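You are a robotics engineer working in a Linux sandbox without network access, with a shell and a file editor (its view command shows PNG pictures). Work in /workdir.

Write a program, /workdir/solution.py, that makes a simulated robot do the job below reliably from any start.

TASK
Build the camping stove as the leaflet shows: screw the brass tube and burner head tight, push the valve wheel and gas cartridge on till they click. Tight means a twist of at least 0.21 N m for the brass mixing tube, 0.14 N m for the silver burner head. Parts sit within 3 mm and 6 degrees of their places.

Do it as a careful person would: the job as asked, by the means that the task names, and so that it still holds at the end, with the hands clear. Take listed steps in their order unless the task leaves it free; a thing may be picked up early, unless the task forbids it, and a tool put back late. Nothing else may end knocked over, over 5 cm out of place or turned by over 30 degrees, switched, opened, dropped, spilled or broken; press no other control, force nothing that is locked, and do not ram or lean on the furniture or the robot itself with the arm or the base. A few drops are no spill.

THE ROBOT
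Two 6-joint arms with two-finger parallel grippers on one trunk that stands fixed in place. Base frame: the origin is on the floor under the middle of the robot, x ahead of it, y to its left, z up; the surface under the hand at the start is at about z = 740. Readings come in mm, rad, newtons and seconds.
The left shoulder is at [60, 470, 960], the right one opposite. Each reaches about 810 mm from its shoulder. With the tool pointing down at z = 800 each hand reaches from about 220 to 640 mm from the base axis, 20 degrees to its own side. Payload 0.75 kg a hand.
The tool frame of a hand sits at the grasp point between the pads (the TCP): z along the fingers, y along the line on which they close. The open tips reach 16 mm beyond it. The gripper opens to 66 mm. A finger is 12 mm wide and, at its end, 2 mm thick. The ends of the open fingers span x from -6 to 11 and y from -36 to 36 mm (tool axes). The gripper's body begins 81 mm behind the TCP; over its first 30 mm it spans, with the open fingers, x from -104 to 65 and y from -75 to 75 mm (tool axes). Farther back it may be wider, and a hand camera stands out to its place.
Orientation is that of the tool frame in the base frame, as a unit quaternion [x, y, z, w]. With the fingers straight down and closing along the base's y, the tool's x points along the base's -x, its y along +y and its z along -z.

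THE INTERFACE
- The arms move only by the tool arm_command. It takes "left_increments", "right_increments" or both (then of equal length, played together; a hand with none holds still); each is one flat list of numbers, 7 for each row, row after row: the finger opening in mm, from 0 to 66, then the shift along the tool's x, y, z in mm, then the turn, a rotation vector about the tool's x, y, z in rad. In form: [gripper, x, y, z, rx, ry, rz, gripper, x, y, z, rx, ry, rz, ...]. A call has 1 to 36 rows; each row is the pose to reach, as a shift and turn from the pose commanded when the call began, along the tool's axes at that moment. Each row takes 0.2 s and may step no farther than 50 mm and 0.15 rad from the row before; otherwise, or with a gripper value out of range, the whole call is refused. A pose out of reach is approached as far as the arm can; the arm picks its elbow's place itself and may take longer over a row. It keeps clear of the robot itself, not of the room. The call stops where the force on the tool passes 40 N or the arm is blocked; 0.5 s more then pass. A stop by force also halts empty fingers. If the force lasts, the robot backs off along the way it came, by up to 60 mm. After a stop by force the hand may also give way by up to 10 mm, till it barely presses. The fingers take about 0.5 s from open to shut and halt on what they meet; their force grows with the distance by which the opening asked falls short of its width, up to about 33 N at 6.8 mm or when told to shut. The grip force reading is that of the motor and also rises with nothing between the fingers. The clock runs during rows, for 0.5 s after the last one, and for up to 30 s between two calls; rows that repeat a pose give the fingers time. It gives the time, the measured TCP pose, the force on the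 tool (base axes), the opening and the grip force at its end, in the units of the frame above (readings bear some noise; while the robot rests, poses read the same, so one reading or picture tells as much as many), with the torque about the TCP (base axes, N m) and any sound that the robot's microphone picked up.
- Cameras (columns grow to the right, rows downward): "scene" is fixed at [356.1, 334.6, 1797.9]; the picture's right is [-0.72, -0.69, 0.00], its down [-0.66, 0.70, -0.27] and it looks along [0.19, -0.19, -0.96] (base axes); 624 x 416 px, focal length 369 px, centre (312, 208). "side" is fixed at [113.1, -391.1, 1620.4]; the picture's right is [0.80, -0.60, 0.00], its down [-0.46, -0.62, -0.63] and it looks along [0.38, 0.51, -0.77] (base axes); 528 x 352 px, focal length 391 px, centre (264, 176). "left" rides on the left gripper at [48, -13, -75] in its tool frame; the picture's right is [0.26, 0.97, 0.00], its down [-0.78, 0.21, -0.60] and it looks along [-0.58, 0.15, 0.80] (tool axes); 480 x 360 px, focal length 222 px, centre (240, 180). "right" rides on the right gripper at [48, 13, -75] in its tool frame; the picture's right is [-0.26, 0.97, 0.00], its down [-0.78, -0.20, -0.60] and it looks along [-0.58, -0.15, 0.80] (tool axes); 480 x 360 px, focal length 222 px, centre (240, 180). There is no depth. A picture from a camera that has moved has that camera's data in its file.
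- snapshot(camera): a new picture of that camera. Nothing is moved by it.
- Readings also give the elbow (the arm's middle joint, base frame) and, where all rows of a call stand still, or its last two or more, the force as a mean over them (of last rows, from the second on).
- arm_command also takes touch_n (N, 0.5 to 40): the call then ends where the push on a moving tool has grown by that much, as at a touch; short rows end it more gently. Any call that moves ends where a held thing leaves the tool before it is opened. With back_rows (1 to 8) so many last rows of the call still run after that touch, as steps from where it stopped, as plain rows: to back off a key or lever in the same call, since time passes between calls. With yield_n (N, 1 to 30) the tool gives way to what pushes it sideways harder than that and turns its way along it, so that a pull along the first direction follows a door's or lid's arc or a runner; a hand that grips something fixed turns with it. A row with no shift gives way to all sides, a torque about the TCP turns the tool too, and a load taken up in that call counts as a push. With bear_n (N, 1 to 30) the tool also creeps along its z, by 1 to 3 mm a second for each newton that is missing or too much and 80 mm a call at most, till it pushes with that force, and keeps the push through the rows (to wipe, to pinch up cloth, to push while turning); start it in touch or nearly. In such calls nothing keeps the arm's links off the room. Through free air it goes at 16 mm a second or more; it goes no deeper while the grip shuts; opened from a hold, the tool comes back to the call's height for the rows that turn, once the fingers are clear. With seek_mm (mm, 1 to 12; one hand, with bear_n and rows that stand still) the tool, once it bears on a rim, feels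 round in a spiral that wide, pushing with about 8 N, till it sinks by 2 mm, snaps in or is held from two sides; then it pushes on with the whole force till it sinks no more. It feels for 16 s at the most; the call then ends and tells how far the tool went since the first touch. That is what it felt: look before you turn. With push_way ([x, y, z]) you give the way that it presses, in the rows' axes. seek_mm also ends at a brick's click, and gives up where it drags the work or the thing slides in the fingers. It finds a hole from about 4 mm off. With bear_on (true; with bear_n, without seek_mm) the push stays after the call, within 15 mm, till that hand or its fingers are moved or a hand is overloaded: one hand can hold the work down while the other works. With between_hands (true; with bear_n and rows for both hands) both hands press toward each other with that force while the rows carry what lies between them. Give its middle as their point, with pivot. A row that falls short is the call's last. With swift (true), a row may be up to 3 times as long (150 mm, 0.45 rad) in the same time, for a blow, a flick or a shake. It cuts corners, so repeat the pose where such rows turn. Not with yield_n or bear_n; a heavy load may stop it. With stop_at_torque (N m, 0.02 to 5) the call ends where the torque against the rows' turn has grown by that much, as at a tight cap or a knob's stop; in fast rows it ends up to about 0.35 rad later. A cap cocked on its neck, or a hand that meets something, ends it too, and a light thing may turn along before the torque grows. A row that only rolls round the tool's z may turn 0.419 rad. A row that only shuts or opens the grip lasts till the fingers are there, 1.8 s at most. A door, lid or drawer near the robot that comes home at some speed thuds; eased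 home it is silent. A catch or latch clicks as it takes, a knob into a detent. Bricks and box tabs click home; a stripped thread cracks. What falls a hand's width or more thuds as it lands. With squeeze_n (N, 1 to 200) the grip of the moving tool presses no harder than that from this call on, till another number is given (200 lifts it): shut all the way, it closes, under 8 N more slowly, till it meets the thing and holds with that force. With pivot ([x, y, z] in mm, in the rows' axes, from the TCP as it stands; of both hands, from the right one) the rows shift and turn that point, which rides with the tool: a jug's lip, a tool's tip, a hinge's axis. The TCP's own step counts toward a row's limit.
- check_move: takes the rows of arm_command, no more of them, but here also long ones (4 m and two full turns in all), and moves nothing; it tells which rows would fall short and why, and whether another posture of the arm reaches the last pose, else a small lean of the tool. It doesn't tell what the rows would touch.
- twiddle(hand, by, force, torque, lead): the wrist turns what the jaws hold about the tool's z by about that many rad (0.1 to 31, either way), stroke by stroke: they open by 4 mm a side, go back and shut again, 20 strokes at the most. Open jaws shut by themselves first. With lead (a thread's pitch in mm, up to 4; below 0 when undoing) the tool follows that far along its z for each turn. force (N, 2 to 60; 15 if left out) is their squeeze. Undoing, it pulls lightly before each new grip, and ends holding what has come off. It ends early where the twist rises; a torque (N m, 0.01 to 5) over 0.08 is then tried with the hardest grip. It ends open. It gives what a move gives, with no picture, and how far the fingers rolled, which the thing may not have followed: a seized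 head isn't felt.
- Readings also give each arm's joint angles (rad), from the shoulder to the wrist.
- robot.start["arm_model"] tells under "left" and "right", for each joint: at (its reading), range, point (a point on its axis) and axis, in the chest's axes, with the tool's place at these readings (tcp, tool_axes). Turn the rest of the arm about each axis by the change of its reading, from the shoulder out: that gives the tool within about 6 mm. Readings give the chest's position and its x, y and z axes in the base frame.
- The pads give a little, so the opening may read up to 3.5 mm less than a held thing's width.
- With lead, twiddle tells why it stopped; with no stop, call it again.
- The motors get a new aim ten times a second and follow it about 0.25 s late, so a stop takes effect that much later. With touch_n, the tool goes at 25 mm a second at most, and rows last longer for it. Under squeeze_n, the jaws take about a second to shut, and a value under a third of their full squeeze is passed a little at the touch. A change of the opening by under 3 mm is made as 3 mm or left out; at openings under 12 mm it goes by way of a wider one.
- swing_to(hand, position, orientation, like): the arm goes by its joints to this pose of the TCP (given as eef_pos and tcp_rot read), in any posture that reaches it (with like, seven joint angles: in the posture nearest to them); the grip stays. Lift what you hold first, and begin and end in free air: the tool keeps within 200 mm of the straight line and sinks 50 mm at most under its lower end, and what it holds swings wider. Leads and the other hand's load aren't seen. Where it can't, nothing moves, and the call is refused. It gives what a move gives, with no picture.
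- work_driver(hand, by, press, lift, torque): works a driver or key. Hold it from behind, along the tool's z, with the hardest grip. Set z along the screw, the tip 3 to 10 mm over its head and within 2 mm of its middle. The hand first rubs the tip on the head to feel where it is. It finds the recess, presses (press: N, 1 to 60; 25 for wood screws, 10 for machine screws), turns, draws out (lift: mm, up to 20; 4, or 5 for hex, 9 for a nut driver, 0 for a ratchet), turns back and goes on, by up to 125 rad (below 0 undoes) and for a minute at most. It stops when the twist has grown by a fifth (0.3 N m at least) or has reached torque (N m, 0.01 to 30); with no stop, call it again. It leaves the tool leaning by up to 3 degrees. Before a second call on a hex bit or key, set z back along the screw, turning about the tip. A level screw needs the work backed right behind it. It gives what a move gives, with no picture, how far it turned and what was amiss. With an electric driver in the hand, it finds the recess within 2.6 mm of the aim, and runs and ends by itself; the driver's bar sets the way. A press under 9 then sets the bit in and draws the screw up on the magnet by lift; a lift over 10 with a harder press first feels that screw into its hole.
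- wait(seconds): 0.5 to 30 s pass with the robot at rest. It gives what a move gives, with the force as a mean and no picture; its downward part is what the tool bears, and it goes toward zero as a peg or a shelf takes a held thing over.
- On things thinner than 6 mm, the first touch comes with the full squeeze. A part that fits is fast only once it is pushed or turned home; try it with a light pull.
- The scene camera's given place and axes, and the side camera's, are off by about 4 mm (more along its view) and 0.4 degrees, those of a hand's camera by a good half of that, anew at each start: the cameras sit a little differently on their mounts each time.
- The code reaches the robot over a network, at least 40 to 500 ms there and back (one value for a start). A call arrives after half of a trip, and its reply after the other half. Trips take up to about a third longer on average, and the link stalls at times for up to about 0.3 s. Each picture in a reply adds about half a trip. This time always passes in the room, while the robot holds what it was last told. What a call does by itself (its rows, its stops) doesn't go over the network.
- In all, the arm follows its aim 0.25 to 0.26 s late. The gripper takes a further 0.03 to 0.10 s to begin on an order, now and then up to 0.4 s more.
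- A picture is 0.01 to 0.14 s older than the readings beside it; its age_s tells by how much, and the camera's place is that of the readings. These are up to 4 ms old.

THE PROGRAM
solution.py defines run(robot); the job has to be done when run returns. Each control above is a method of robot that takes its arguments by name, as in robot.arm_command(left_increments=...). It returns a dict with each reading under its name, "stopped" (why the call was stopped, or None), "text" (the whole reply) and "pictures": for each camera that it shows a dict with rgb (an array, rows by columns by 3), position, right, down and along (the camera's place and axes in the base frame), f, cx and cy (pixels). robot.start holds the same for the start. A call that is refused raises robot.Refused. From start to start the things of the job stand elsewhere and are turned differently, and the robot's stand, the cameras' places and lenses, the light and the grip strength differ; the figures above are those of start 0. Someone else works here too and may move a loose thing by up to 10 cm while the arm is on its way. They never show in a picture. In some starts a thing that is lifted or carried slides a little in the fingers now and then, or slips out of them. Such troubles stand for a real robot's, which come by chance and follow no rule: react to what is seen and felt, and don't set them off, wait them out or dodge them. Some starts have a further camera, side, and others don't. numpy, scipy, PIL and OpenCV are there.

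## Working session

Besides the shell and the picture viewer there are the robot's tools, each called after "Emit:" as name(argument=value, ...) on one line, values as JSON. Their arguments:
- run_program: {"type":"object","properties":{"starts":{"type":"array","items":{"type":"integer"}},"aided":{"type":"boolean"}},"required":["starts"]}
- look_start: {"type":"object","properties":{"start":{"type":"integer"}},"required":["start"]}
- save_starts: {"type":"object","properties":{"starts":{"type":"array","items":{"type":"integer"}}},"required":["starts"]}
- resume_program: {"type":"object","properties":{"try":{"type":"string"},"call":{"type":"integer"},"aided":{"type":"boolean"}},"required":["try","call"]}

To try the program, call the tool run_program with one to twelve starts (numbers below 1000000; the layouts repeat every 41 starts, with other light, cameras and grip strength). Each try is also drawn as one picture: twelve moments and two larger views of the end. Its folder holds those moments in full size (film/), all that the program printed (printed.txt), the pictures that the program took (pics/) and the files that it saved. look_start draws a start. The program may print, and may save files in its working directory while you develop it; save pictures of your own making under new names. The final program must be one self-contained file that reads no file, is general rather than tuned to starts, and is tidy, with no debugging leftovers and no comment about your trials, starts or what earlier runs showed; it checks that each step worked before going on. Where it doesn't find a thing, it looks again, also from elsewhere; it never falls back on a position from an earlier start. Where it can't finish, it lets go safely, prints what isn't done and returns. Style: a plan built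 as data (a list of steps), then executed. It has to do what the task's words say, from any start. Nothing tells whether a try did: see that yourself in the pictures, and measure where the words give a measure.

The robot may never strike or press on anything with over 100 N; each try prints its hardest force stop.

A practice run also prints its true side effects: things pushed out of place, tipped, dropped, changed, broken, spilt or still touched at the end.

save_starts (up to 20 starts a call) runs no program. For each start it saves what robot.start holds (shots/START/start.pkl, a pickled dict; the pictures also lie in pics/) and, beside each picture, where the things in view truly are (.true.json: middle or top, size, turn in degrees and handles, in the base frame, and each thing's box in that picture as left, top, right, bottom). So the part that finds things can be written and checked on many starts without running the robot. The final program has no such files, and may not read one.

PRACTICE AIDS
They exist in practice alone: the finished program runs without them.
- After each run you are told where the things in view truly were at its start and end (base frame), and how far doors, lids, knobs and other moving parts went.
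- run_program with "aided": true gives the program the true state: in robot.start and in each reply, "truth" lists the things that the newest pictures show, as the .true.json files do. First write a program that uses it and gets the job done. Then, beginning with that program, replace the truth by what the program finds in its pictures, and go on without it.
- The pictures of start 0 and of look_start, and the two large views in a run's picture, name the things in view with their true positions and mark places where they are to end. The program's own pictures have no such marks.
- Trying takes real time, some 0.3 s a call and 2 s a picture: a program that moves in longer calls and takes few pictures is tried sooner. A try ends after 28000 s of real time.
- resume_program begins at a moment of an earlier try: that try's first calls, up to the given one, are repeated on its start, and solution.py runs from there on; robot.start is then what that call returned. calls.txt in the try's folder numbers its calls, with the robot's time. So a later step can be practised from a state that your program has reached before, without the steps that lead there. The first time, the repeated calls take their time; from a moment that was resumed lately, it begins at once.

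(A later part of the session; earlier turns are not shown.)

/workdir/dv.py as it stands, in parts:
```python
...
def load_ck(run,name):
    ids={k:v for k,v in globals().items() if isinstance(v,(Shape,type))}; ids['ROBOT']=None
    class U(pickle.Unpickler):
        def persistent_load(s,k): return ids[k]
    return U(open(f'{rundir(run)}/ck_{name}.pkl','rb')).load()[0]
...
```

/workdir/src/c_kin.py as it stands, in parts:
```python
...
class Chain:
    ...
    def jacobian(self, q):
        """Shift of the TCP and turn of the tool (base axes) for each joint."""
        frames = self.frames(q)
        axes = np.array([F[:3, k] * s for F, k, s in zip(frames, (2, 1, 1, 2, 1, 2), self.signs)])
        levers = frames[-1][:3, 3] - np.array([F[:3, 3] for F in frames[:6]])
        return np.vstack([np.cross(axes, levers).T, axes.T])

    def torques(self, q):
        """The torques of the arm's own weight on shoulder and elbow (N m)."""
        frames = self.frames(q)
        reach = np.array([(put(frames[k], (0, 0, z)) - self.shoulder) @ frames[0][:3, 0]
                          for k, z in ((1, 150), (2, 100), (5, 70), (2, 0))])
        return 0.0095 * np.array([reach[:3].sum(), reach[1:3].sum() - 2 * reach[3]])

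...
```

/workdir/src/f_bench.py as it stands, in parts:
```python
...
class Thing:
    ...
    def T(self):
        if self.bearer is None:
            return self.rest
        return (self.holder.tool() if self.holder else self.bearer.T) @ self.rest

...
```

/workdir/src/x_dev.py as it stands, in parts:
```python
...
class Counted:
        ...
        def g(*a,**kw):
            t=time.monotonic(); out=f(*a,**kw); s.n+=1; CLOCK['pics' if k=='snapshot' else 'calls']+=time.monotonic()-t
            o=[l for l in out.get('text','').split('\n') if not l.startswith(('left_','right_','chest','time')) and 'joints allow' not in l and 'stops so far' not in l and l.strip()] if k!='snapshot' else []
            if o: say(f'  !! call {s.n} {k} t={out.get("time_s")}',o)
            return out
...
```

Emit:
run_program(starts=[505,515,513,419,449,516,519,520,521,525])

```text
start 505: the program ran to its end; ended at 613 s after 229 calls; force stops 33, the hardest at 40 N; side effects: stove can is still touched; picture: runs/040_start505/film.png
truly, at the start (base frame, mm): black slotted dish middle [545.0, -223.0, 763.0], turned 14.0 degrees; steel pot arm middle [473.0, 489.0, 789.0], turned 0.0 degrees; steel pot arm middle [473.0, 439.0, 789.0], turned 0.0 degrees; steel pot arm middle [473.0, 389.0, 789.0], turned 0.0 degrees; gold wind petal middle [608.0, 524.0, 784.0], turned 0.0 degrees; gold wind petal middle [608.0, 484.0, 784.0], turned 0.0 degrees; gold wind petal middle [608.0, 444.0, 784.0], turned 0.0 degrees; gold wind petal middle [608.0, 404.0, 784.0], turned 0.0 degrees; gold wind petal middle [608.0, 364.0, 784.0], turned 0.0 degrees; gold wind petal middle [608.0, 324.0, 784.0], turned 0.0 degrees; brass mixing tube middle [499.0, 8.0,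 772.0], turned -108.0 degrees; silver burner head middle [591.0, 41.0, 762.0], turned 178.0 degrees; black valve wheel middle [545.0, -77.0, 763.0], turned -97.0 degrees; blue gas cartridge middle [673.0, -33.0, 787.0], turned -180.0 degrees; orange stove body middle [558.0, 167.0, 786.0], turned -90.0 degrees; stove board middle [558.0, 140.0, 753.0], turned -90.0 degrees
truly, at the end (base frame, mm): black slotted dish middle [538.0, -228.0, 763.0], turned 19.0 degrees; steel pot arm middle [404.0, 476.0, 789.0], turned 5.0 degrees; steel pot arm middle [408.0, 426.0, 789.0], turned 5.0 degrees; steel pot arm middle [412.0, 376.0, 789.0], turned 5.0 degrees; gold wind petal middle [535.0, 519.0, 784.0], turned 5.0 degrees; gold wind petal middle [538.0, 479.0, 784.0], turned 5.0 degrees; gold wind petal middle [542.0, 440.0, 784.0], turned 5.0 degrees; gold wind petal middle [545.0, 400.0, 784.0], turned 5.0 degrees; gold wind petal middle [549.0, 360.0, 784.0], turned 5.0 degrees; gold wind petal middle [552.0, 320.0, 784.0], turned 5.0 degrees; brass mixing tube middle [458.0, -6.0, 772.0], turned -102.0 degrees; silver burner head middle [581.0, 49.0, 762.0], turned 178.0 degrees; black valve wheel middle [467.0, -98.0, 763.0], turned -74.0 degrees; blue gas cartridge middle [541.0, -29.0, 787.0], turned -175.0 degrees; stove board middle [518.0, 134.0, 753.0], turned -85.0 degrees; orange stove body middle [516.0, 161.0, 786.0], turned -85.0 degrees
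Trying again: the right hand was stopped: stopped in row 8 (right hand): the force on the tool passed its limit at 40 N (the readings are from after the stop); the commanded pose is now the measured one.
Trying again: the right hand was stopped: stopped in row 4 (right hand): the force on the tool passed its limit at 40 N (the readings are from after the stop); the commanded pose is now the measured one.
Trying again: the right hand was stopped: stopped in row 3 (right hand): the force on the tool passed its limit at 40 N (the readings are from after the stop); the commanded pose is now the measured one.
Trying again: the right hand doesn't get to where it should.
Trying again: the right hand was stopped: stopped in row 10 (right hand): the force on the tool passed its limit at 40 N (the readings are from after the stop); the commanded pose is now the measured one.
Trying again: the right hand doesn't get to where it should.
CRASH Trouble("the right hand doesn't get to where it should")

start 515: the program ran to its end; ended at 861 s after 398 calls; force stops 47, the hardest at 40 N; side effects: none; picture: runs/040_start515/film.png
truly, at the start (base frame, mm): black slotted dish middle [605.0, -282.0, 763.0], turned -47.0 degrees; steel pot arm middle [474.0, 489.0, 789.0], turned 0.0 degrees; steel pot arm middle [474.0, 439.0, 789.0], turned 0.0 degrees; steel pot arm middle [474.0, 389.0, 789.0], turned 0.0 degrees; gold wind petal middle [608.0, 524.0, 784.0], turned 0.0 degrees; gold wind petal middle [608.0, 484.0, 784.0], turned 0.0 degrees; gold wind petal middle [608.0, 444.0, 784.0], turned 0.0 degrees; gold wind petal middle [608.0, 404.0, 784.0], turned 0.0 degrees; gold wind petal middle [608.0, 364.0, 784.0], turned 0.0 degrees; gold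 wind petal middle [608.0, 324.0, 784.0], turned 0.0 degrees; brass mixing tube middle [398.0, 70.0, 772.0], turned 178.0 degrees; silver burner head middle [491.0, -72.0, 762.0], turned 100.0 degrees; black valve wheel middle [506.0, -19.0, 763.0], turned -101.0 degrees; blue gas cartridge middle [673.0, -33.0, 787.0], turned -180.0 degrees; orange stove body middle [558.0, 166.0, 786.0], turned -90.0 degrees; stove board middle [558.0, 140.0, 753.0], turned -90.0 degrees
truly, at the end (base frame, mm): black slotted dish middle [601.0, -281.0, 763.0], turned -42.0 degrees; steel pot arm middle [402.0, 477.0, 789.0], turned 5.0 degrees; steel pot arm middle [407.0, 427.0, 789.0], turned 5.0 degrees; steel pot arm middle [411.0, 377.0, 789.0], turned 5.0 degrees; gold wind petal middle [534.0, 521.0, 784.0], turned 5.0 degrees; gold wind petal middle [537.0, 481.0, 784.0], turned 5.0 degrees; gold wind petal middle [541.0, 441.0, 784.0], turned 5.0 degrees; gold wind petal middle [544.0, 401.0, 784.0], turned 5.0 degrees; gold wind petal middle [548.0, 361.0, 784.0], turned 5.0 degrees; gold wind petal middle [551.0, 321.0, 784.0], turned 5.0 degrees; brass mixing tube middle [364.0, 52.0, 772.0], turned -177.0 degrees; silver burner head middle [469.0, -82.0, 762.0], turned 105.0 degrees; black valve wheel middle [479.0, -27.0, 763.0], turned -96.0 degrees; blue gas cartridge middle [527.0, -10.0, 788.0], turned 5.0 degrees; stove board middle [517.0, 135.0, 753.0], turned -85.0 degrees; orange stove body middle [514.0, 162.0, 786.0], turned -85.0 degrees
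Trying again: the right hand was stopped: stopped in row 7 (right hand): the force on the tool passed its limit at 40 N (the readings are from after the stop); the commanded pose is now the measured one.
Trying again: the right hand was stopped: stopped in row 5 (right hand): the force on the tool passed its limit at 40 N (the readings are from after the stop); the commanded pose is now the measured one.
Trying again: the right hand was stopped: stopped in row 4 (right hand): the force on the tool passed its limit at 40 N (the readings are from after the stop); the commanded pose is now the measured one.
Trying again: the right hand was stopped: stopped in row 3 (right hand): the force on the tool passed its limit at 40 N (the readings are from after the stop); the commanded pose is now the measured one.

start 513: the program ran to its end; ended at 562 s after 230 calls; force stops 10, the hardest at 40 N; side effects: stove can is still touched; picture: runs/040_start513/film.png
truly, at the start (base frame, mm): black slotted dish middle [588.0, -298.0, 763.0], turned -71.0 degrees; steel pot arm middle [474.0, 439.0, 789.0], turned 0.0 degrees; steel pot arm middle [474.0, 389.0, 789.0], turned 0.0 degrees; steel pot arm middle [474.0, 339.0, 789.0], turned 0.0 degrees; gold wind petal middle [608.0, 474.0, 784.0], turned 0.0 degrees; gold wind petal middle [608.0, 434.0, 784.0], turned 0.0 degrees; gold wind petal middle [608.0, 394.0, 784.0], turned 0.0 degrees; gold wind petal middle [608.0, 354.0, 784.0], turned 0.0 degrees; gold wind petal middle [608.0, 314.0, 784.0], turned 0.0 degrees; gold wind petal middle [608.0, 274.0, 784.0], turned 0.0 degrees; brass mixing tube middle [668.0, 104.0, 772.0], turned -172.0 degrees; silver burner head middle [554.0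, -170.0, 762.0], turned 116.0 degrees; black valve wheel middle [524.0, -40.0, 763.0], turned -80.0 degrees; blue gas cartridge middle [673.0, -83.0, 787.0], turned -180.0 degrees; orange stove body middle [558.0, 116.0, 786.0], turned -90.0 degrees; stove board middle [558.0, 90.0, 753.0], turned -90.0 degrees
truly, at the end (base frame, mm): black slotted dish middle [583.0, -300.0, 763.0], turned -66.0 degrees; steel pot arm middle [402.0, 426.0, 789.0], turned 5.0 degrees; steel pot arm middle [407.0, 376.0, 789.0], turned 5.0 degrees; steel pot arm middle [411.0, 326.0, 789.0], turned 5.0 degrees; gold wind petal middle [533.0, 469.0, 784.0], turned 5.0 degrees; gold wind petal middle [537.0, 430.0, 784.0], turned 5.0 degrees; gold wind petal middle [541.0, 390.0, 784.0], turned 5.0 degrees; gold wind petal middle [544.0, 350.0, 784.0], turned 5.0 degrees; gold wind petal middle [548.0, 310.0, 784.0], turned 5.0 degrees; gold wind petal middle [551.0, 270.0, 784.0], turned 5.0 degrees; brass mixing tube middle [628.0, 107.0, 772.0], turned -168.0 degrees; silver burner head middle [524.0, -225.0, 762.0], turned 137.0 degrees; black valve wheel middle [466.0, -51.0, 763.0], turned -68.0 degrees; blue gas cartridge middle [531.0, -65.0, 788.0], turned -175.0 degrees; stove board middle [517.0, 84.0, 753.0], turned -85.0 degrees; orange stove body middle [515.0, 111.0, 787.0], turned -85.0 degrees
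Trying again: the right hand was stopped: stopped in row 4 (right hand): the force on the tool passed its limit at 40 N (the readings are from after the stop); the commanded pose is now the measured one.
Trying again: the right hand doesn't get to where it should.
Trying again: the right hand doesn't get to where it should.
Trying again: the right hand doesn't get to where it should.
Trying again: the right hand doesn't get to where it should.
Trying again: the right hand doesn't get to where it should.
CRASH Trouble("the cartridge doesn't click")

start 419: the program ran to its end; ended at 791 s after 317 calls; force stops 3, the hardest at 40 N; side effects: none; picture: runs/040_start419/film.png
truly, at the start (base frame, mm): black slotted dish middle [520.0, -360.0, 763.0], turned 167.0 degrees; steel pot arm middle [474.0, 389.0, 789.0], turned 0.0 degrees; steel pot arm middle [474.0, 339.0, 789.0], turned 0.0 degrees; steel pot arm middle [474.0, 289.0, 789.0], turned 0.0 degrees; gold wind petal middle [608.0, 424.0, 784.0], turned 0.0 degrees; gold wind petal middle [608.0, 384.0, 784.0], turned 0.0 degrees; gold wind petal middle [608.0, 344.0, 784.0], turned 0.0 degrees; gold wind petal middle [608.0, 304.0, 784.0], turned 0.0 degrees; gold wind petal middle [608.0, 264.0, 784.0], turned 0.0 degrees; gold wind petal middle [608.0, 224.0, 784.0], turned 0.0 degrees; brass mixing tube middle [584.0, -153.0, 772.0], turned -55.0 degrees; silver burner head middle [411.0, -197.0, 762.0], turned -136.0 degrees; black valve wheel middle [448.0, 24.0, 763.0], turned 88.0 degrees; blue gas cartridge middle [673.0, -133.0, 787.0], turned -180.0 degrees; stove board middle [558.0, 40.0, 753.0], turned -90.0 degrees; orange stove body middle [558.0, 66.0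, 786.0], turned -90.0 degrees
truly, at the end (base frame, mm): black slotted dish middle [516.0, -366.0, 763.0], turned 172.0 degrees; steel pot arm middle [402.0, 377.0, 789.0], turned 5.0 degrees; steel pot arm middle [407.0, 327.0, 789.0], turned 5.0 degrees; steel pot arm middle [411.0, 277.0, 789.0], turned 5.0 degrees; gold wind petal middle [533.0, 421.0, 784.0], turned 5.0 degrees; gold wind petal middle [537.0, 381.0, 784.0], turned 5.0 degrees; gold wind petal middle [540.0, 341.0, 784.0], turned 5.0 degrees; gold wind petal middle [544.0, 301.0, 784.0], turned 5.0 degrees; gold wind petal middle [548.0, 261.0, 784.0], turned 5.0 degrees; gold wind petal middle [551.0, 221.0, 784.0], turned 5.0 degrees; brass mixing tube middle [576.0, -151.0, 772.0], turned -53.0 degrees; silver burner head middle [393.0, -213.0, 762.0], turned -130.0 degrees; black valve wheel middle [413.0, 12.0, 763.0], turned 93.0 degrees; blue gas cartridge middle [527.0, -110.0, 787.0], turned 175.0 degrees; orange stove body middle [514.0, 62.0, 787.0], turned -85.0 degrees; stove board middle [517.0, 35.0, 753.0], turned -85.0 degrees
Trying again: the cartridge doesn't sit right.

start 449: the program ran to its end; ended at 534 s after 235 calls; force stops 0; side effects: stove can is still touched; picture: runs/040_start449/film.png
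truly, at the start (base frame, mm): black slotted dish middle [498.0, -377.0, 763.0], turned 116.0 degrees; steel pot arm middle [473.0, 339.0, 789.0], turned 0.0 degrees; steel pot arm middle [473.0, 289.0, 789.0], turned 0.0 degrees; steel pot arm middle [473.0, 239.0, 789.0], turned 0.0 degrees; gold wind petal middle [608.0, 374.0, 784.0], turned 0.0 degrees; gold wind petal middle [608.0, 334.0, 784.0], turned 0.0 degrees; gold wind petal middle [608.0, 294.0, 784.0], turned 0.0 degrees; gold wind petal middle [608.0, 254.0, 784.0], turned 0.0 degrees; gold wind petal middle [608.0, 214.0, 784.0], turned 0.0 degrees; gold wind petal middle [608.0, 174.0, 784.0], turned 0.0 degrees; brass mixing tube middle [427.0, -253.0, 772.0], turned 127.0 degrees; silver burner head middle [456.0, -35.0, 762.0], turned -53.0 degrees; black valve wheel middle [601.0, -240.0, 763.0], turned -155.0 degrees; blue gas cartridge middle [673.0, -183.0, 787.0], turned -180.0 degrees; orange stove body middle [558.0, 17.0, 786.0], turned -90.0 degrees; stove board middle [558.0, -10.0, 753.0], turned -90.0 degrees
truly, at the end (base frame, mm): black slotted dish middle [492.0, -384.0, 763.0], turned 121.0 degrees; steel pot arm middle [402.0, 328.0, 789.0], turned 5.0 degrees; steel pot arm middle [407.0, 278.0, 789.0], turned 5.0 degrees; steel pot arm middle [411.0, 228.0, 789.0], turned 5.0 degrees; gold wind petal middle [533.0, 372.0, 784.0], turned 5.0 degrees; gold wind petal middle [537.0, 332.0, 784.0], turned 5.0 degrees; gold wind petal middle [540.0, 292.0, 784.0], turned 5.0 degrees; gold wind petal middle [544.0, 252.0, 784.0], turned 5.0 degrees; gold wind petal middle [548.0, 212.0, 784.0], turned 5.0 degrees; gold wind petal middle [551.0, 173.0, 784.0], turned 5.0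 degrees; brass mixing tube middle [410.0, -267.0, 772.0], turned 132.0 degrees; silver burner head middle [420.0, -46.0, 762.0], turned -48.0 degrees; black valve wheel middle [585.0, -238.0, 763.0], turned -151.0 degrees; blue gas cartridge middle [532.0, -198.0, 788.0], turned -174.0 degrees; stove board middle [517.0, -14.0, 753.0], turned -85.0 degrees; orange stove body middle [515.0, 13.0, 786.0], turned -85.0 degrees
Trying again: the cartridge doesn't click.
Trying again: the cartridge doesn't click.
Trying again: the cartridge doesn't click.
Trying again: the cartridge doesn't click.
Trying again: the cartridge doesn't click.
Trying again: the cartridge doesn't click.
CRASH Trouble("the right hand doesn't get to where it should")

start 516: the program ran to its end; ended at 553 s after 237 calls; force stops 9, the hardest at 40 N; side effects: stove can is still touched; picture: runs/040_start516/film.png
truly, at the start (base frame, mm): black slotted dish middle [495.0, -303.0, 763.0], turned -168.0 degrees; steel pot arm middle [424.0, 439.0, 789.0], turned 0.0 degrees; steel pot arm middle [424.0, 389.0, 789.0], turned 0.0 degrees; steel pot arm middle [424.0, 339.0, 789.0], turned 0.0 degrees; gold wind petal middle [558.0, 474.0, 784.0], turned 0.0 degrees; gold wind petal middle [558.0, 434.0, 784.0], turned 0.0 degrees; gold wind petal middle [558.0, 394.0, 784.0], turned 0.0 degrees; gold wind petal middle [558.0, 354.0, 784.0], turned 0.0 degrees; gold wind petal middle [558.0, 314.0, 784.0], turned 0.0 degrees; gold wind petal middle [558.0, 274.0, 784.0], turned 0.0 degrees; brass mixing tube middle [355.0, -164.0, 772.0], turned 150.0 degrees; silver burner head middle [394.0, 147.0, 762.0], turned 163.0 degrees; black valve wheel middle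 [400.0, 55.0, 763.0], turned 75.0 degrees; blue gas cartridge middle [623.0, -83.0, 787.0], turned -180.0 degrees; orange stove body middle [508.0, 116.0, 786.0], turned -90.0 degrees; stove board middle [508.0, 90.0, 753.0], turned -90.0 degrees
truly, at the end (base frame, mm): black slotted dish middle [491.0, -308.0, 763.0], turned -163.0 degrees; steel pot arm middle [355.0, 426.0, 789.0], turned 5.0 degrees; steel pot arm middle [359.0, 376.0, 789.0], turned 5.0 degrees; steel pot arm middle [364.0, 326.0, 789.0], turned 5.0 degrees; gold wind petal middle [486.0, 469.0, 784.0], turned 5.0 degrees; gold wind petal middle [490.0, 429.0, 784.0], turned 5.0 degrees; gold wind petal middle [493.0, 390.0, 784.0], turned 5.0 degrees; gold wind petal middle [497.0, 350.0, 784.0], turned 5.0 degrees; gold wind petal middle [500.0, 310.0, 784.0], turned 5.0 degrees; gold wind petal middle [504.0, 270.0, 784.0], turned 5.0 degrees; brass mixing tube middle [339.0, -182.0, 772.0], turned 155.0 degrees; silver burner head middle [353.0, 133.0, 762.0], turned 167.0 degrees; black valve wheel middle [367.0, 42.0, 763.0], turned 80.0 degrees; blue gas cartridge middle [473.0, -82.0, 790.0], turned 172.0 degrees; stove board middle [469.0, 84.0, 753.0], turned -85.0 degrees; orange stove body middle [466.0, 111.0, 786.0], turned -85.0 degrees
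Trying again: the cartridge doesn't click.
Trying again: the cartridge doesn't click.
Trying again: the cartridge doesn't click.
Trying again: the cartridge doesn't click.
Trying again: the cartridge doesn't click.
Trying again: the right hand doesn't get to where it should.
CRASH Stopped('the right hand was stopped: stopped in row 6 (right hand): the force on the tool passed its limit at 40 N (the readings are from after the stop); the commanded pose is now the measured one')

start 519: the program ran to its end; ended at 501 s after 207 calls; force stops 0; side effects: none; picture: runs/040_start519/film.png
truly, at the start (base frame, mm): black slotted dish middle [487.0, -473.0, 763.0], turned -65.0 degrees; steel pot arm middle [374.0, 289.0, 789.0], turned 0.0 degrees; steel pot arm middle [374.0, 239.0, 789.0], turned 0.0 degrees; steel pot arm middle [374.0, 189.0, 789.0], turned 0.0 degrees; gold wind petal middle [508.0, 324.0, 784.0], turned 0.0 degrees; gold wind petal middle [508.0, 284.0, 784.0], turned 0.0 degrees; gold wind petal middle [508.0, 244.0, 784.0], turned 0.0 degrees; gold wind petal middle [508.0, 204.0, 784.0], turned 0.0 degrees; gold wind petal middle [508.0, 164.0, 784.0], turned 0.0 degrees; gold wind petal middle [508.0, 124.0, 784.0], turned 0.0 degrees; brass mixing tube middle [324.0, -265.0, 772.0], turned -24.0 degrees; silver burner head middle [306.0, -91.0, 762.0], turned -122.0 degrees; black valve wheel middle [430.0, -206.0, 763.0], turned 124.0 degrees; blue gas cartridge middle [573.0, -233.0, 787.0], turned -180.0 degrees; orange stove body middle [458.0, -34.0, 786.0], turned -90.0 degrees; stove board middle [458.0, -60.0, 753.0], turned -90.0 degrees
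truly, at the end (base frame, mm): black slotted dish middle [487.0, -473.0, 763.0], turned -65.0 degrees; steel pot arm middle [374.0, 288.0, 789.0], turned 0.0 degrees; steel pot arm middle [374.0, 238.0, 789.0], turned 0.0 degrees; steel pot arm middle [374.0, 188.0, 789.0], turned 0.0 degrees; gold wind petal middle [508.0, 323.0, 784.0], turned 0.0 degrees; gold wind petal middle [508.0, 283.0, 784.0], turned 0.0 degrees; gold wind petal middle [508.0, 243.0, 784.0], turned 0.0 degrees; gold wind petal middle [508.0, 203.0, 784.0], turned 0.0 degrees; gold wind petal middle [508.0, 163.0, 784.0], turned 0.0 degrees; gold wind petal middle [508.0, 123.0, 784.0], turned 0.0 degrees; brass mixing tube middle [324.0, -265.0, 772.0], turned -24.0 degrees; silver burner head middle [306.0, -91.0, 762.0], turned -122.0 degrees; black valve wheel middle [416.0, -196.0, 763.0], turned 133.0 degrees; blue gas cartridge middle [457.0, -205.0, 788.0], turned 179.0 degrees; stove board middle [458.0, -60.0, 753.0], turned -90.0 degrees; orange stove body middle [458.0, -33.0, 786.0], turned -90.0 degrees

start 520: the program ran to its end; ended at 724 s after 243 calls; force stops 3, the hardest at 40 N; side effects: stove can is still touched; picture: runs/040_start520/film.png
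truly, at the start (base frame, mm): black slotted dish middle [498.0, -357.0, 763.0], turned 23.0 degrees; steel pot arm middle [374.0, 389.0, 789.0], turned 0.0 degrees; steel pot arm middle [374.0, 339.0, 789.0], turned 0.0 degrees; steel pot arm middle [374.0, 289.0, 789.0], turned 0.0 degrees; gold wind petal middle [508.0, 424.0, 784.0], turned 0.0 degrees; gold wind petal middle [508.0, 384.0, 784.0], turned 0.0 degrees; gold wind petal middle [508.0, 344.0, 784.0], turned 0.0 degrees; gold wind petal middle [508.0, 304.0, 784.0], turned 0.0 degrees; gold wind petal middle [508.0, 264.0, 784.0], turned 0.0 degrees; gold wind petal middle [508.0, 224.0, 784.0], turned 0.0 degrees; brass mixing tube middle [298.0, 2.0, 772.0], turned 68.0 degrees; silver burner head middle [356.0, 71.0, 762.0], turned -131.0 degrees; black valve wheel middle [488.0, -198.0, 763.0], turned -78.0 degrees; blue gas cartridge middle [573.0, -133.0, 787.0], turned -180.0 degrees; orange stove body middle [458.0, 66.0, 786.0], turned -90.0 degrees; stove board middle [458.0, 40.0, 753.0], turned -90.0 degrees
truly, at the end (base frame, mm): black slotted dish middle [498.0, -356.0, 763.0], turned 23.0 degrees; steel pot arm middle [374.0, 388.0, 789.0], turned 0.0 degrees; steel pot arm middle [374.0, 338.0, 789.0], turned 0.0 degrees; steel pot arm middle [374.0, 288.0, 789.0], turned 0.0 degrees; gold wind petal middle [508.0, 423.0, 784.0], turned 0.0 degrees; gold wind petal middle [508.0, 383.0, 784.0], turned 0.0 degrees; gold wind petal middle [508.0, 343.0, 784.0], turned 0.0 degrees; gold wind petal middle [508.0, 303.0, 784.0], turned 0.0 degrees; gold wind petal middle [508.0, 263.0, 784.0], turned 0.0 degrees; gold wind petal middle [508.0, 223.0, 784.0], turned 0.0 degrees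; brass mixing tube middle [298.0, 3.0, 772.0], turned 68.0 degrees; silver burner head middle [356.0, 72.0, 762.0], turned -131.0 degrees; black valve wheel middle [508.0, -193.0, 763.0], turned -79.0 degrees; blue gas cartridge middle [456.0, -108.0, 788.0], turned -2.0 degrees; stove board middle [458.0, 41.0, 753.0], turned -90.0 degrees; orange stove body middle [458.0, 68.0, 787.0], turned -90.0 degrees
Trying again: the cartridge doesn't click.
Trying again: the right hand doesn't get to where it should.
Trying again: the cartridge isn't where it was.
Trying again: the cartridge doesn't click.
Trying again: the cartridge doesn't click.
Trying again: the cartridge slipped out of the right hand.
CRASH Trouble("the cartridge doesn't click")

start 521: the program ran to its end; ended at 554 s after 217 calls; force stops 12, the hardest at 40 N; side effects: stove can is still touched; picture: runs/040_start521/film.png
truly, at the start (base frame, mm): black slotted dish middle [416.0, -229.0, 763.0], turned 58.0 degrees; steel pot arm middle [374.0, 489.0, 789.0], turned 0.0 degrees; steel pot arm middle [374.0, 439.0, 789.0], turned 0.0 degrees; steel pot arm middle [374.0, 389.0, 789.0], turned 0.0 degrees; gold wind petal middle [508.0, 524.0, 784.0], turned 0.0 degrees; gold wind petal middle [508.0, 484.0, 784.0], turned 0.0 degrees; gold wind petal middle [508.0, 444.0, 784.0], turned 0.0 degrees; gold wind petal middle [508.0, 404.0, 784.0], turned 0.0 degrees; gold wind petal middle [508.0, 364.0, 784.0], turned 0.0 degrees; gold wind petal middle [508.0, 324.0, 784.0], turned 0.0 degrees; brass mixing tube middle [499.0, -41.0, 772.0], turned -32.0 degrees; silver burner head middle [350.0, 42.0, 762.0], turned -69.0 degrees; black valve wheel middle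 [402.0, -27.0, 763.0], turned -180.0 degrees; blue gas cartridge middle [573.0, -33.0, 787.0], turned -180.0 degrees; stove board middle [458.0, 140.0, 753.0], turned -90.0 degrees; orange stove body middle [458.0, 166.0, 786.0], turned -90.0 degrees
truly, at the end (base frame, mm): black slotted dish middle [416.0, -228.0, 763.0], turned 58.0 degrees; steel pot arm middle [373.0, 488.0, 789.0], turned 0.0 degrees; steel pot arm middle [373.0, 438.0, 789.0], turned 0.0 degrees; steel pot arm middle [373.0, 388.0, 789.0], turned 0.0 degrees; gold wind petal middle [508.0, 523.0, 784.0], turned 0.0 degrees; gold wind petal middle [508.0, 483.0, 784.0], turned 0.0 degrees; gold wind petal middle [508.0, 443.0, 784.0], turned 0.0 degrees; gold wind petal middle [508.0, 403.0, 784.0], turned 0.0 degrees; gold wind petal middle [508.0, 363.0, 784.0], turned 0.0 degrees; gold wind petal middle [508.0, 323.0, 784.0], turned 0.0 degrees; brass mixing tube middle [505.0, -19.0, 772.0], turned -33.0 degrees; silver burner head middle [350.0, 43.0, 762.0], turned -69.0 degrees; black valve wheel middle [401.0, -10.0, 763.0], turned -172.0 degrees; blue gas cartridge middle [448.0, -5.0, 817.0], turned -12.0 degrees; stove board middle [458.0, 141.0, 753.0], turned -90.0 degrees; orange stove body middle [456.0, 170.0, 798.0], turned -92.0 degrees
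Trying again: the cartridge doesn't click.
Trying again: the cartridge doesn't click.
Trying again: the right hand doesn't get to where it should.
Trying again: the right hand doesn't get to where it should.
Trying again: the cartridge doesn't click.
Trying again: the cartridge doesn't click.
CRASH Trouble("the cartridge doesn't click")

start 525: the program ran to its end; ended at 520 s after 206 calls; force stops 3, the hardest at 41 N; side effects: stove can is still touched; picture: runs/040_start525/film.png
truly, at the start (base frame, mm): black slotted dish middle [474.0, -327.0, 763.0], turned 80.0 degrees; steel pot arm middle [373.0, 389.0, 789.0], turned 0.0 degrees; steel pot arm middle [373.0, 339.0, 789.0], turned 0.0 degrees; steel pot arm middle [373.0, 289.0, 789.0], turned 0.0 degrees; gold wind petal middle [508.0, 424.0, 784.0], turned 0.0 degrees; gold wind petal middle [508.0, 384.0, 784.0], turned 0.0 degrees; gold wind petal middle [508.0, 344.0, 784.0], turned 0.0 degrees; gold wind petal middle [508.0, 304.0, 784.0], turned 0.0 degrees; gold wind petal middle [508.0, 264.0, 784.0], turned 0.0 degrees; gold wind petal middle [508.0, 224.0, 784.0], turned 0.0 degrees; brass mixing tube middle [354.0, -209.0, 772.0], turned -98.0 degrees; silver burner head middle [302.0, 42.0, 762.0], turned -24.0 degrees; black valve wheel middle [587.0, 3.0, 763.0], turned -39.0 degrees; blue gas cartridge middle [573.0, -133.0, 787.0], turned -180.0 degrees; orange stove body middle [458.0, 67.0, 786.0], turned -90.0 degrees; stove board middle [458.0, 40.0, 753.0], turned -90.0 degrees
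truly, at the end (base frame, mm): black slotted dish middle [474.0, -325.0, 763.0], turned 80.0 degrees; steel pot arm middle [374.0, 392.0, 789.0], turned 0.0 degrees; steel pot arm middle [374.0, 342.0, 789.0], turned 0.0 degrees; steel pot arm middle [374.0, 292.0, 789.0], turned 0.0 degrees; gold wind petal middle [508.0, 427.0, 784.0], turned 0.0 degrees; gold wind petal middle [508.0, 384.0, 784.0], turned 0.0 degrees; gold wind petal middle [508.0, 344.0, 784.0], turned 0.0 degrees; gold wind petal middle [508.0, 307.0, 784.0], turned 0.0 degrees; gold wind petal middle [508.0, 267.0, 784.0], turned 0.0 degrees; gold wind petal middle [508.0, 224.0, 784.0], turned 0.0 degrees; brass mixing tube middle [354.0, -207.0, 772.0], turned -98.0 degrees; silver burner head middle [302.0, 44.0, 762.0], turned -24.0 degrees; black valve wheel middle [587.0, 5.0, 763.0], turned -39.0 degrees; blue gas cartridge middle [465.0, -128.0, 790.0], turned 10.0 degrees; stove board middle [458.0, 42.0, 753.0], turned -90.0 degrees; orange stove body middle [458.0, 69.0, 786.0], turned -90.0 degrees
Trying again: the cartridge doesn't click.
Trying again: the cartridge doesn't click.
Trying again: the right hand was stopped: stopped in row 3 (right hand): the force on the tool passed its limit at 40 N (the readings are from after the stop); the commanded pose is now the measured one.
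Trying again: the right hand doesn't get to where it should.
Trying again: the cartridge doesn't click.
Trying again: the cartridge doesn't click.
CRASH Stopped('the right hand was stopped: stopped in row 5 (right hand): the force on the tool passed its limit at 41 N (the readings are from after the stop); the commanded pose is now the measured one')
```

```bash
cd /workdir && for s in 525 449; do echo == $s; awk '/STEP cartridge/{f=1} f' runs/040_start$s/notes.txt | grep -E "push|TROUBLE|heard|try|direct" | sed 's/  */ /g' | cut -c1-150 | head -21; done;  for s in 505 419; do echo == $s; grep -E "flex|call .*stopped" runs/040_start$s/notes.txt | sed 's/  */ /g; s/(right hand).*//' | cut -c1-110 | head -24; done
```

```text
== 525
[220] direct 0.78 stretch 479.31 tilt 75.0 lean 0.0
[245] direct 0.03 stretch 478.92 tilt 74.99 lean 0.0
[274] try 0 [0. 0.] [0. 0.] [ 0.46 0.02 10.02]
[278] push 3 3.0 -> [0.67 1.13 4.54 0.29 0.11 0.1 ] [ 1.7 -5.8 4.8] [-0.33 0.15 0.27]
[279] push 8 3.0 -> [ 0.38 3.53 1.83 1.54 -0.49 -0.72] [ -3.9 -16.7 5. ] [-0.43 0.03 0.45]
[281] push 10 4.86 -> [ 0.55 3.83 1.47 1.82 -0.5 -0.86] [-13.5 -27. 7.5] [-0.01 -0.73 0.44]
[283] push 12 6.97 -> [ 1.67 4.3 0.64 2.36 -1.08 -1.28] [-12. -28.8 11.9] [-0.26 -0.43 0.5 ]
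[284] push 14 9.45 -> [ 3.55 4.06 -1.01 3.04 -2.08 -1.85] [-11.2 -29.3 14.1] [-0.3 -0.21 0.42]
[286] push 16 11.74 -> [ 5.01 2.89 -2.55 3.29 -2.66 -2.28] [ -8.5 -29.1 14. ] [-0.23 -0.24 0.55]
[288] push 18 13.09 -> [ 6.02 0.77 -5.75 3.75 -3.05 -2.71] [-10. -31. 12.7] [-0.08 -0.31 0.47]
[290] push 20 12.75 -> [ 5.82 -0.95 -8.28 3.74 -3.05 -2.99] [ -6. -29.1 11.3] [-0.14 0.19 0.73]
[290] TROUBLE the cartridge doesn't click
[293] direct 0.04 stretch 476.94 tilt 74.08 lean 0.0
[308] try 0 [0. 0.] [0. 0.] [2.67 5.09 9.06]
[312] push 3 3.0 -> [ 4.77 4.64 6.41 0.38 -0.55 -0.01] [-4.9 -7.8 7.3] [-0.09 0.09 0.07]
[314] push 6 5.75 -> [ 4.71 5.26 3.36 0.93 -0.89 -0.12] [ -4.4 -10.1 13.6] [-0.28 0.46 0.29]
[315] push 8 9.0 -> [ 5.25 5.58 0.69 1.26 -1.29 -0.59] [ -7.1 -15. 17.6] [ 0.25 -0.13 0. ]
[317] push 10 12.5 -> [ 5.79 5.87 -1.46 1.53 -1.41 -0.84] [ -6.7 -16.8 24.2] [-0.06 0.14 0.27]
[319] push 12 14.0 -> [ 6.02 6.59 -5.47 2.02 -1.91 -1.16] [ -1.6 -14.5 23.2] [-0.3 0.48 0.32]
[320] push 14 14.0 -> [ 7.55 6.26 -7.74 2.14 -2.65 -1.5 ] [ -6.6 -22.8 27.1] [-0.05 0.32 0.4 ]
[320] TROUBLE the cartridge doesn't click
== 449
[307] direct 2.45 stretch 475.12 tilt 75.0 lean 0.0
[329] direct 0.05 stretch 475.7 tilt 74.99 lean 0.0
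[360] try 0 [0. 0.] [0. 0.] [ 2.96 2.57 10.65]
[363] push 3 3.0 -> [-1.45 4.29 1.41 0.41 0.5 0.21] [8.5 0.2 4.3] [-0.38 0.22 0.22]
[365] push 8 5.47 -> [-1.59 5.01 0.65 0.83 0.32 0.05] [ -1.6 -12.2 10. ] [-0.52 0.21 0.46]
[367] push 10 8.51 -> [-1.36 5.41 0.33 1.06 0.14 -0.05] [ 1. -13.9 15. ] [-0.61 -0.19 0.59]
[368] push 12 11.88 -> [-1.15 5.98 -0.36 1.34 -0.07 -0.38] [ -4.6 -17.7 16.9] [-0.46 -0.7 0.39]
[370] push 14 14.0 -> [-0.76 6.37 -0.86 1.62 -0.34 -0.51] [ -0.2 -17.2 20. ] [-0.57 -0.42 0.53]
[372] push 16 14.0 -> [-0.52 7.24 -1.98 2.2 -0.59 -0.84] [ -5.9 -23.2 20.1] [-0.54 -0.78 0.45]
[374] TROUBLE the cartridge doesn't click
[377] direct 0.07 stretch 472.32 tilt 74.1 lean 0.0
[394] try 0 [0. 0.] [0. 0.] [ 4.67 0.82 15.03]
[398] push 8 3.0 -> [-2.34 6.72 -5.17 1.32 -0.46 -0.85] [ -6.6 -11.1 1.2] [-0.27 -0.43 -0.31]
[400] push 10 7.41 -> [-2.05 6.04 -5.86 1.24 -0.63 -1.06] [ -7.6 -17. 8.5] [ 0.13 -0.42 -0.24]
[402] push 12 11.29 -> [-1.59 5.86 -6.18 1.22 -0.74 -1.15] [ -5.9 -19.5 16.5] [ 0.1 -0.35 -0.23]
[402] TROUBLE the cartridge doesn't click
[405] direct 0.19 stretch 487.55 tilt 61.53 lean 0.0
[420] try 0 [0. 0.] [0. 0.] [3.35 3.83 9.75]
[423] push 3 3.0 -> [-5.54 5.01 -1.74 0.36 1.08 -0.02] [-3.1 -3.4 5.2] [-0.38 -0.24 0. ]
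[425] push 8 6.05 -> [-1.91 6.11 -3.78 1.11 -0.47 -0.13] [ 1.6 -10. 7.9] [-0.36 -0.3 -0.04]
[427] push 10 9.98 -> [-1.58 6.11 -3.82 1.15 -0.49 -0.31] [ -7.3 -16. 17.8] [-0.27 -0.4 -0.1 ]
== 505
[331] flex 0 -0.01 [-8.7 -6.9 -5.4] [ 105.53 -262.4 49.2 ] 577.28
 !! call 112 arm_command t=332.3 ['stopped in row 5 
[332] flex -0.14 -0.01 [ 4.8 4.3 -0.6] [ 101.32 -265.26 48.31] 578.37
[334] flex 0 -0.01 [ 0.7 1.5 -9.4] [ 102.14 -263.99 49.19] 578.41
 !! call 114 arm_command t=335.1 ['stopped in row 5 
[335] flex -0.14 -0.01 [-0.2 0.1 0.4] [ 99.98 -265.49 49.42] 579.1
[337] flex 0 -0.01 [-4.5 -3.5 -7.2] [ 102.83 -264.23 55.09] 580.27
 !! call 116 arm_command t=337.9 ['stopped in row 3 
[338] flex -0.13 -0.01 [-3.8 -2.2 1. ] [ 102.37 -263.84 55.96] 580.57
[340] flex 0 -0.01 [-6.4 -4.5 -7.1] [ 104.31 -263. 61.05] 581.71
 !! call 118 arm_command t=341.5 ['stopped in row 7 
[342] flex -0.12 -0.01 [-8.5 -6.5 -0.7] [ 102.25 -264.59 61.76] 582.44
[343] flex 0 -0.01 [-4.3 -2.7 -8.1] [ 101.2 -264.75 62.2 ] 582.81
 !! call 120 arm_command t=344.5 ['stopped in row 3 
[344] flex -0.12 -0.01 [ 6.3 4.1 -0.5] [ 100.56 -265.4 60.71] 582.6
[346] flex 0 -0.01 [17.4 14.8 -6.8] [ 103.88 -263.58 69.66] 584.36
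 !! call 122 arm_command t=347.6 ['stopped in row 4 
[348] flex -0.11 -0.01 [5.3 3.6 0.2] [ 103.49 -263.75 69.27] 584.34
[349] flex 0 -0.01 [-0.2 0.2 -6.5] [ 103.17 -264.14 71.49] 584.99
 !! call 124 arm_command t=350.5 ['stopped in row 3 
[350] flex -0.11 -0.01 [-9.3 -8.4 -0.3] [ 100.98 -266.44 65.57] 583.43
[352] flex 0 -0.01 [-9.3 -7.3 -5.3] [ 102.45 -265.6 69.86] 584.38
 !! call 126 arm_command t=353.7 ['stopped in row 4 
[354] flex -0.11 -0.01 [ 4.4 3.7 -1.1] [ 102.38 -265.58 69.95] 584.36
== 419
[313] flex 0 -0.01 [-23.8 -12.7 -0.2] [ 114.02 -234.16 41.38] 587.1
 !! call 113 arm_command t=314.8 ['stopped in row 6 
[315] flex -0.15 -0.01 [-8.2 -5. -1.4] [ 108.1 -236.19 40.98] 587.04
[316] flex 0 -0.01 [-11.2 -5. -6.4] [ 110.91 -233.65 47.75] 588.04
 !! call 115 arm_command t=318.2 ['stopped in row 7 
[318] flex -0.14 -0.01 [11.2 5.6 -2.5] [ 107.08 -235.79 48.3 ] 588.52
[320] flex 0 -0.01 [-8.9 -4.7 -7.4] [ 108.8 -235.29 53.17] 589.2
 !! call 117 arm_command t=321.4 ['stopped in row 5 
[321] flex -0.13 -0.01 [11.1 5.3 -1. ] [ 108.18 -236.06 55.47] 589.69
[323] flex 0 -0.01 [26. 14.2 -7.8] [ 109.75 -235.6 58.52] 590.13
[333] flex -0.12 -0.01 [21.9 11.2 -5.6] [ 102.69 -238.26 143.84] 591.54
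[335] flex 0.0 0 [-23.1 -12.1 -5.6] [ 103.56 -238.65 145.49] 591.57
[344] flex 0.01 0.2 [-0.8 -0.8 -1.8] [ 98.72 -240.71 77.41] 575.74
[345] flex 0 -0.01 [-15.2 -7.4 -5. ] [ 98.27 -240.48 79.95] 576.47
[350] flex -0.08 -0.01 [ 4.8 2.4 -10.3] [ 92.02 -244.43 129.71] 577.01
[351] flex 0.0 0 [-18.1 -10.2 -5. ] [ 92.63 -244.1 128.88] 576.7
[356] flex 0.01 0.18 [ 8.3 4.3 -1. ] [ 84.57 -247.56 72.64] 558.07
[358] flex 0 -0.01 [-8.2 -3.9 -2.4] [ 83.65 -247.6 74.49] 558.92
[361] flex -0.09 -0.01 [ 7.8 3. -10.6] [ 76.97 -251.51 126.72] 560.06
[362] flex 0.0 0 [-9.9 -5.2 -2.2] [ 78.58 -250.78 127.19] 560.2
[366] flex 0.01 0.17 [3.1 2.5 0.9] [ 66.82 -255.43 74.93] 538.24
```

```bash
cd /workdir && cat src/c_kin.py | sed -n 1,78p | grep -vE '^\s*$' | head -80; cat > t41.py <<'EOF'
from dv import *
import glob
for d in sorted(glob.glob('runs/040_start*')):
    W=load_ck(d.split('/')[1],'cartridge'); C=W.bench.right.chain
    S=[s for s in pickle.load(open(d+'/sent.pkl','rb')) if s['side']=='right' and not s['stop']]
    S=S[12:]
    tau=np.array([-(C.jacobian(s['q'])[:3].T@s['F']/1000+C.jacobian(s['q'])[3:].T@s['M']) for s in S])
    e=np.array([s['aim']-s['q'] for s in S]); g=np.array([C.torques(s['q']) for s in S])
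    out=[]
    for j in range(6):
        A=np.c_[e[:,j],np.ones(len(S))]
        if j in(1,2): A=np.c_[A,g[:,j-1]]
        w=np.ones(len(S))
        for _ in range(8):
            p=np.linalg.lstsq(A*w[:,None],tau[:,j]*w,rcond=None)[0]; r=tau[:,j]-A@p; sd=1.5*np.median(abs(r)); w=1/np.sqrt(1+(r/sd/2)**2)
        out.append(f'K{p[0]:.1f} c{p[1]:.2f}'+(f' g{p[2]:.2f}' if j in(1,2) else '')+f' s{sd:.2f}')
    print(d[-3:],len(S),' | '.join(out), 'band',S[-1]['band']*1e3)
EOF
python t41.py
```

```text
# ---------------------------------------------------------------- kinematics
class Chain:
    """One arm: waist, shoulder, elbow, forearm roll, wrist bend, wrist roll."""
    USED = [0, 1, 3, 4, 5, 6]
    CRANK = 0.196  # the upper arm leans forward by this at a reading of zero
    def __init__(self, start, side):
        model = start["arm_model"][side]
        points = np.array(model["point"])
        self.shoulder = np.array(start["chest position"]).round() + points[1]
        self.upper = np.linalg.norm(points[3] - points[1])
        self.fore = np.linalg.norm(points[5] - points[3])
        self.hand = np.linalg.norm(model["tcp"] - points[5])
        mirror = np.sign(model["axis"][0][2])
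        self.signs = np.array([mirror, 1, 1, mirror, 1, mirror])
        self.low, self.high = np.array(model["range"])[self.USED].T
    def frames(self, q):
        """The frames of the six joints (each turned by its joint) and of the tool."""
        a = q * self.signs
        steps = [(self.shoulder, EZ), ((0, 0, 0), EY),
                 (self.upper * np.array([np.sin(self.CRANK), 0, np.cos(self.CRANK)]), EY),
                 ((0, 0, self.fore), EZ), ((0, 0, 0), EY), ((0, 0, 0), EZ)]
        T, out = np.eye(4), []
        for (offset, axis), angle in zip(steps, a):
            T = T @ pose(offset, rot(axis * angle))
            out.append(T)
        return out + [T @ shift(z=self.hand)]
    def tool(self, q):
        return self.frames(q)[-1]
    def jacobian(self, q):
        """Shift of the TCP and turn of the tool (base axes) for each joint."""
        frames = self.frames(q)
        axes = np.array([F[:3, k] * s for F, k, s in zip(frames, (2, 1, 1, 2, 1, 2), self.signs)])
        levers = frames[-1][:3, 3] - np.array([F[:3, 3] for F in frames[:6]])
        return np.vstack([np.cross(axes, levers).T, axes.T])
    def torques(self, q):
        """The torques of the arm's own weight on shoulder and elbow (N m)."""
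        frames = self.frames(q)
        reach = np.array([(put(frames[k], (0, 0, z)) - self.shoulder) @ frames[0][:3, 0]
                          for k, z in ((1, 150), (2, 100), (5, 70), (2, 0))])
        return 0.0095 * np.array([reach[:3].sum(), reach[1:3].sum() - 2 * reach[3]])
    def stretch(self, T):
        """Distance from the shoulder to the wrist."""
        return np.linalg.norm(T[:3, 3] - self.hand * T[:3, 2] - self.shoulder)
    def elbow_room(self, q):
        """How far the wrist keeps from the robot's trunk (mm)."""
        x, y, z = self.frames(q)[4][:3, 3] - self.shoulder
        return min(np.hypot(x, y) - 200, max(x - 120, z - 80))
    def easy(self, q):
        """Whether a posture keeps well off the joints' ends, the trunk and the arm's singular postures."""
        inside = (q > self.low + 0.06).all() and (q < self.high - 0.06).all()
        return inside and q[4] > 0.12 and q[2] > 0.4 and self.elbow_room(q) > 0
    def solve(self, T, near=None):
        """Joint angles for a tool pose, elbow up; a pose too far away gives a straight arm."""
        w = T[:3, 3] - self.hand * T[:3, 2] - self.shoulder
        d = np.linalg.norm(w)
        bend = np.arccos(np.clip((d * d - self.upper ** 2 - self.fore ** 2) / (2 * self.upper * self.fore), -1, 1))
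        lean = np.arccos(w[2] / d) - np.arctan2(self.fore * np.sin(bend), self.upper + self.fore * np.cos(bend))
        waist = np.arctan2(w[1], w[0])
        M = (rot(EZ * waist) @ rot(EY * (lean + bend))).T @ T[:3, :3]
        wrist = [np.arctan2(M[1, 2], M[0, 2]), np.arccos(np.clip(M[2, 2], -1, 1)), np.arctan2(M[2, 1], -M[2, 0])]
        q = np.r_[waist, lean - self.CRANK, bend + self.CRANK, wrist] * self.signs
        if near is not None:
            if abs(wrap(q[3] - near[3])) > np.pi / 2:
                q[3:] = q[3] + np.pi, -q[4], q[5] + np.pi
            q = near + wrap(q - near)
        return q
419 144 K63.8 c0.07 s0.43 | K110.4 c4.95 g-0.65 s1.31 | K389.9 c0.73 g0.06 s1.86 | K20.2 c-0.03 s0.18 | K175.8 c-0.04 s1.48 | K13.9 c0.05 s0.12 band [ 2.13 15.08  5.48  4.89  3.49  2.94]
449 108 K67.4 c0.04 s0.79 | K193.6 c1.09 g0.06 s1.38 | K260.6 c0.72 g-0.10 s1.65 | K46.1 c0.11 s0.42 | K140.7 c-0.55 s1.58 | K11.3 c-0.03 s0.13 band [15.38 29.04  5.66  4.63  4.97  1.9 ]
505 75 K68.9 c-0.01 s0.47 | K242.0 c-5.93 g0.64 s2.07 | K187.9 c10.62 g-2.80 s2.93 | K25.4 c-0.00 s0.17 | K96.4 c-0.09 s1.54 | K5.2 c0.04 s0.07 band [12.49 29.38  8.66  3.51  4.44  4.02]
513 97 K72.7 c-0.08 s0.89 | K229.6 c-2.36 g0.30 s1.46 | K233.9 c-1.26 g0.43 s1.58 | K46.2 c0.01 s0.40 | K154.5 c-0.48 s1.31 | K8.2 c-0.02 s0.12 band [17.32 29.14  9.33  6.1   5.16  2.75]
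515 200 K67.1 c0.09 s0.64 | K76.5 c7.10 g-0.75 s2.06 | K111.7 c-0.34 g0.05 s2.95 | K31.9 c0.06 s0.38 | K163.3 c0.18 s2.65 | K4.9 c0.02 s0.08 band [ 2.77 15.41  5.55  4.03  3.66  3.03]
516 113 K66.0 c0.10 s0.52 | K196.5 c3.15 g-0.31 s1.60 | K260.0 c-0.47 g0.19 s1.84 | K43.4 c0.07 s0.25 | K159.7 c-0.77 s0.96 | K11.7 c0.04 s0.15 band [11.39 26.99  7.23  4.86  3.09  1.78]
519 109 K63.8 c0.02 s0.31 | K79.4 c4.70 g-0.42 s1.57 | K286.3 c4.42 g-0.65 s2.42 | K56.7 c-0.05 s0.16 | K166.7 c0.31 s2.14 | K9.1 c-0.02 s0.06 band [ 3.18 15.92  7.01  2.94  3.22  2.46]
520 117 K71.3 c-0.15 s0.47 | K172.0 c-0.62 g0.10 s2.16 | K311.0 c-3.41 g1.35 s1.74 | K50.9 c-0.04 s0.33 | K127.3 c-0.92 s1.57 | K11.1 c0.02 s0.15 band [ 5.61 22.05  6.81  2.52  4.5   4.33]
521 126 K73.5 c0.30 s1.23 | K154.9 c-2.13 g0.06 s2.10 | K265.9 c-8.10 g2.06 s2.33 | K50.2 c-0.19 s0.56 | K135.4 c-1.65 s1.59 | K9.8 c0.03 s0.11 band [ 9.14 20.71  6.99  3.12  4.06  3.81]
525 114 K68.8 c0.01 s0.42 | K188.7 c0.58 g0.16 s2.19 | K262.8 c-2.05 g0.85 s1.35 | K49.1 c-0.14 s0.40 | K129.3 c-0.63 s1.37 | K9.9 c0.03 s0.11 band [ 7.61 27.81  7.74  3.28  5.49  6.12]
```

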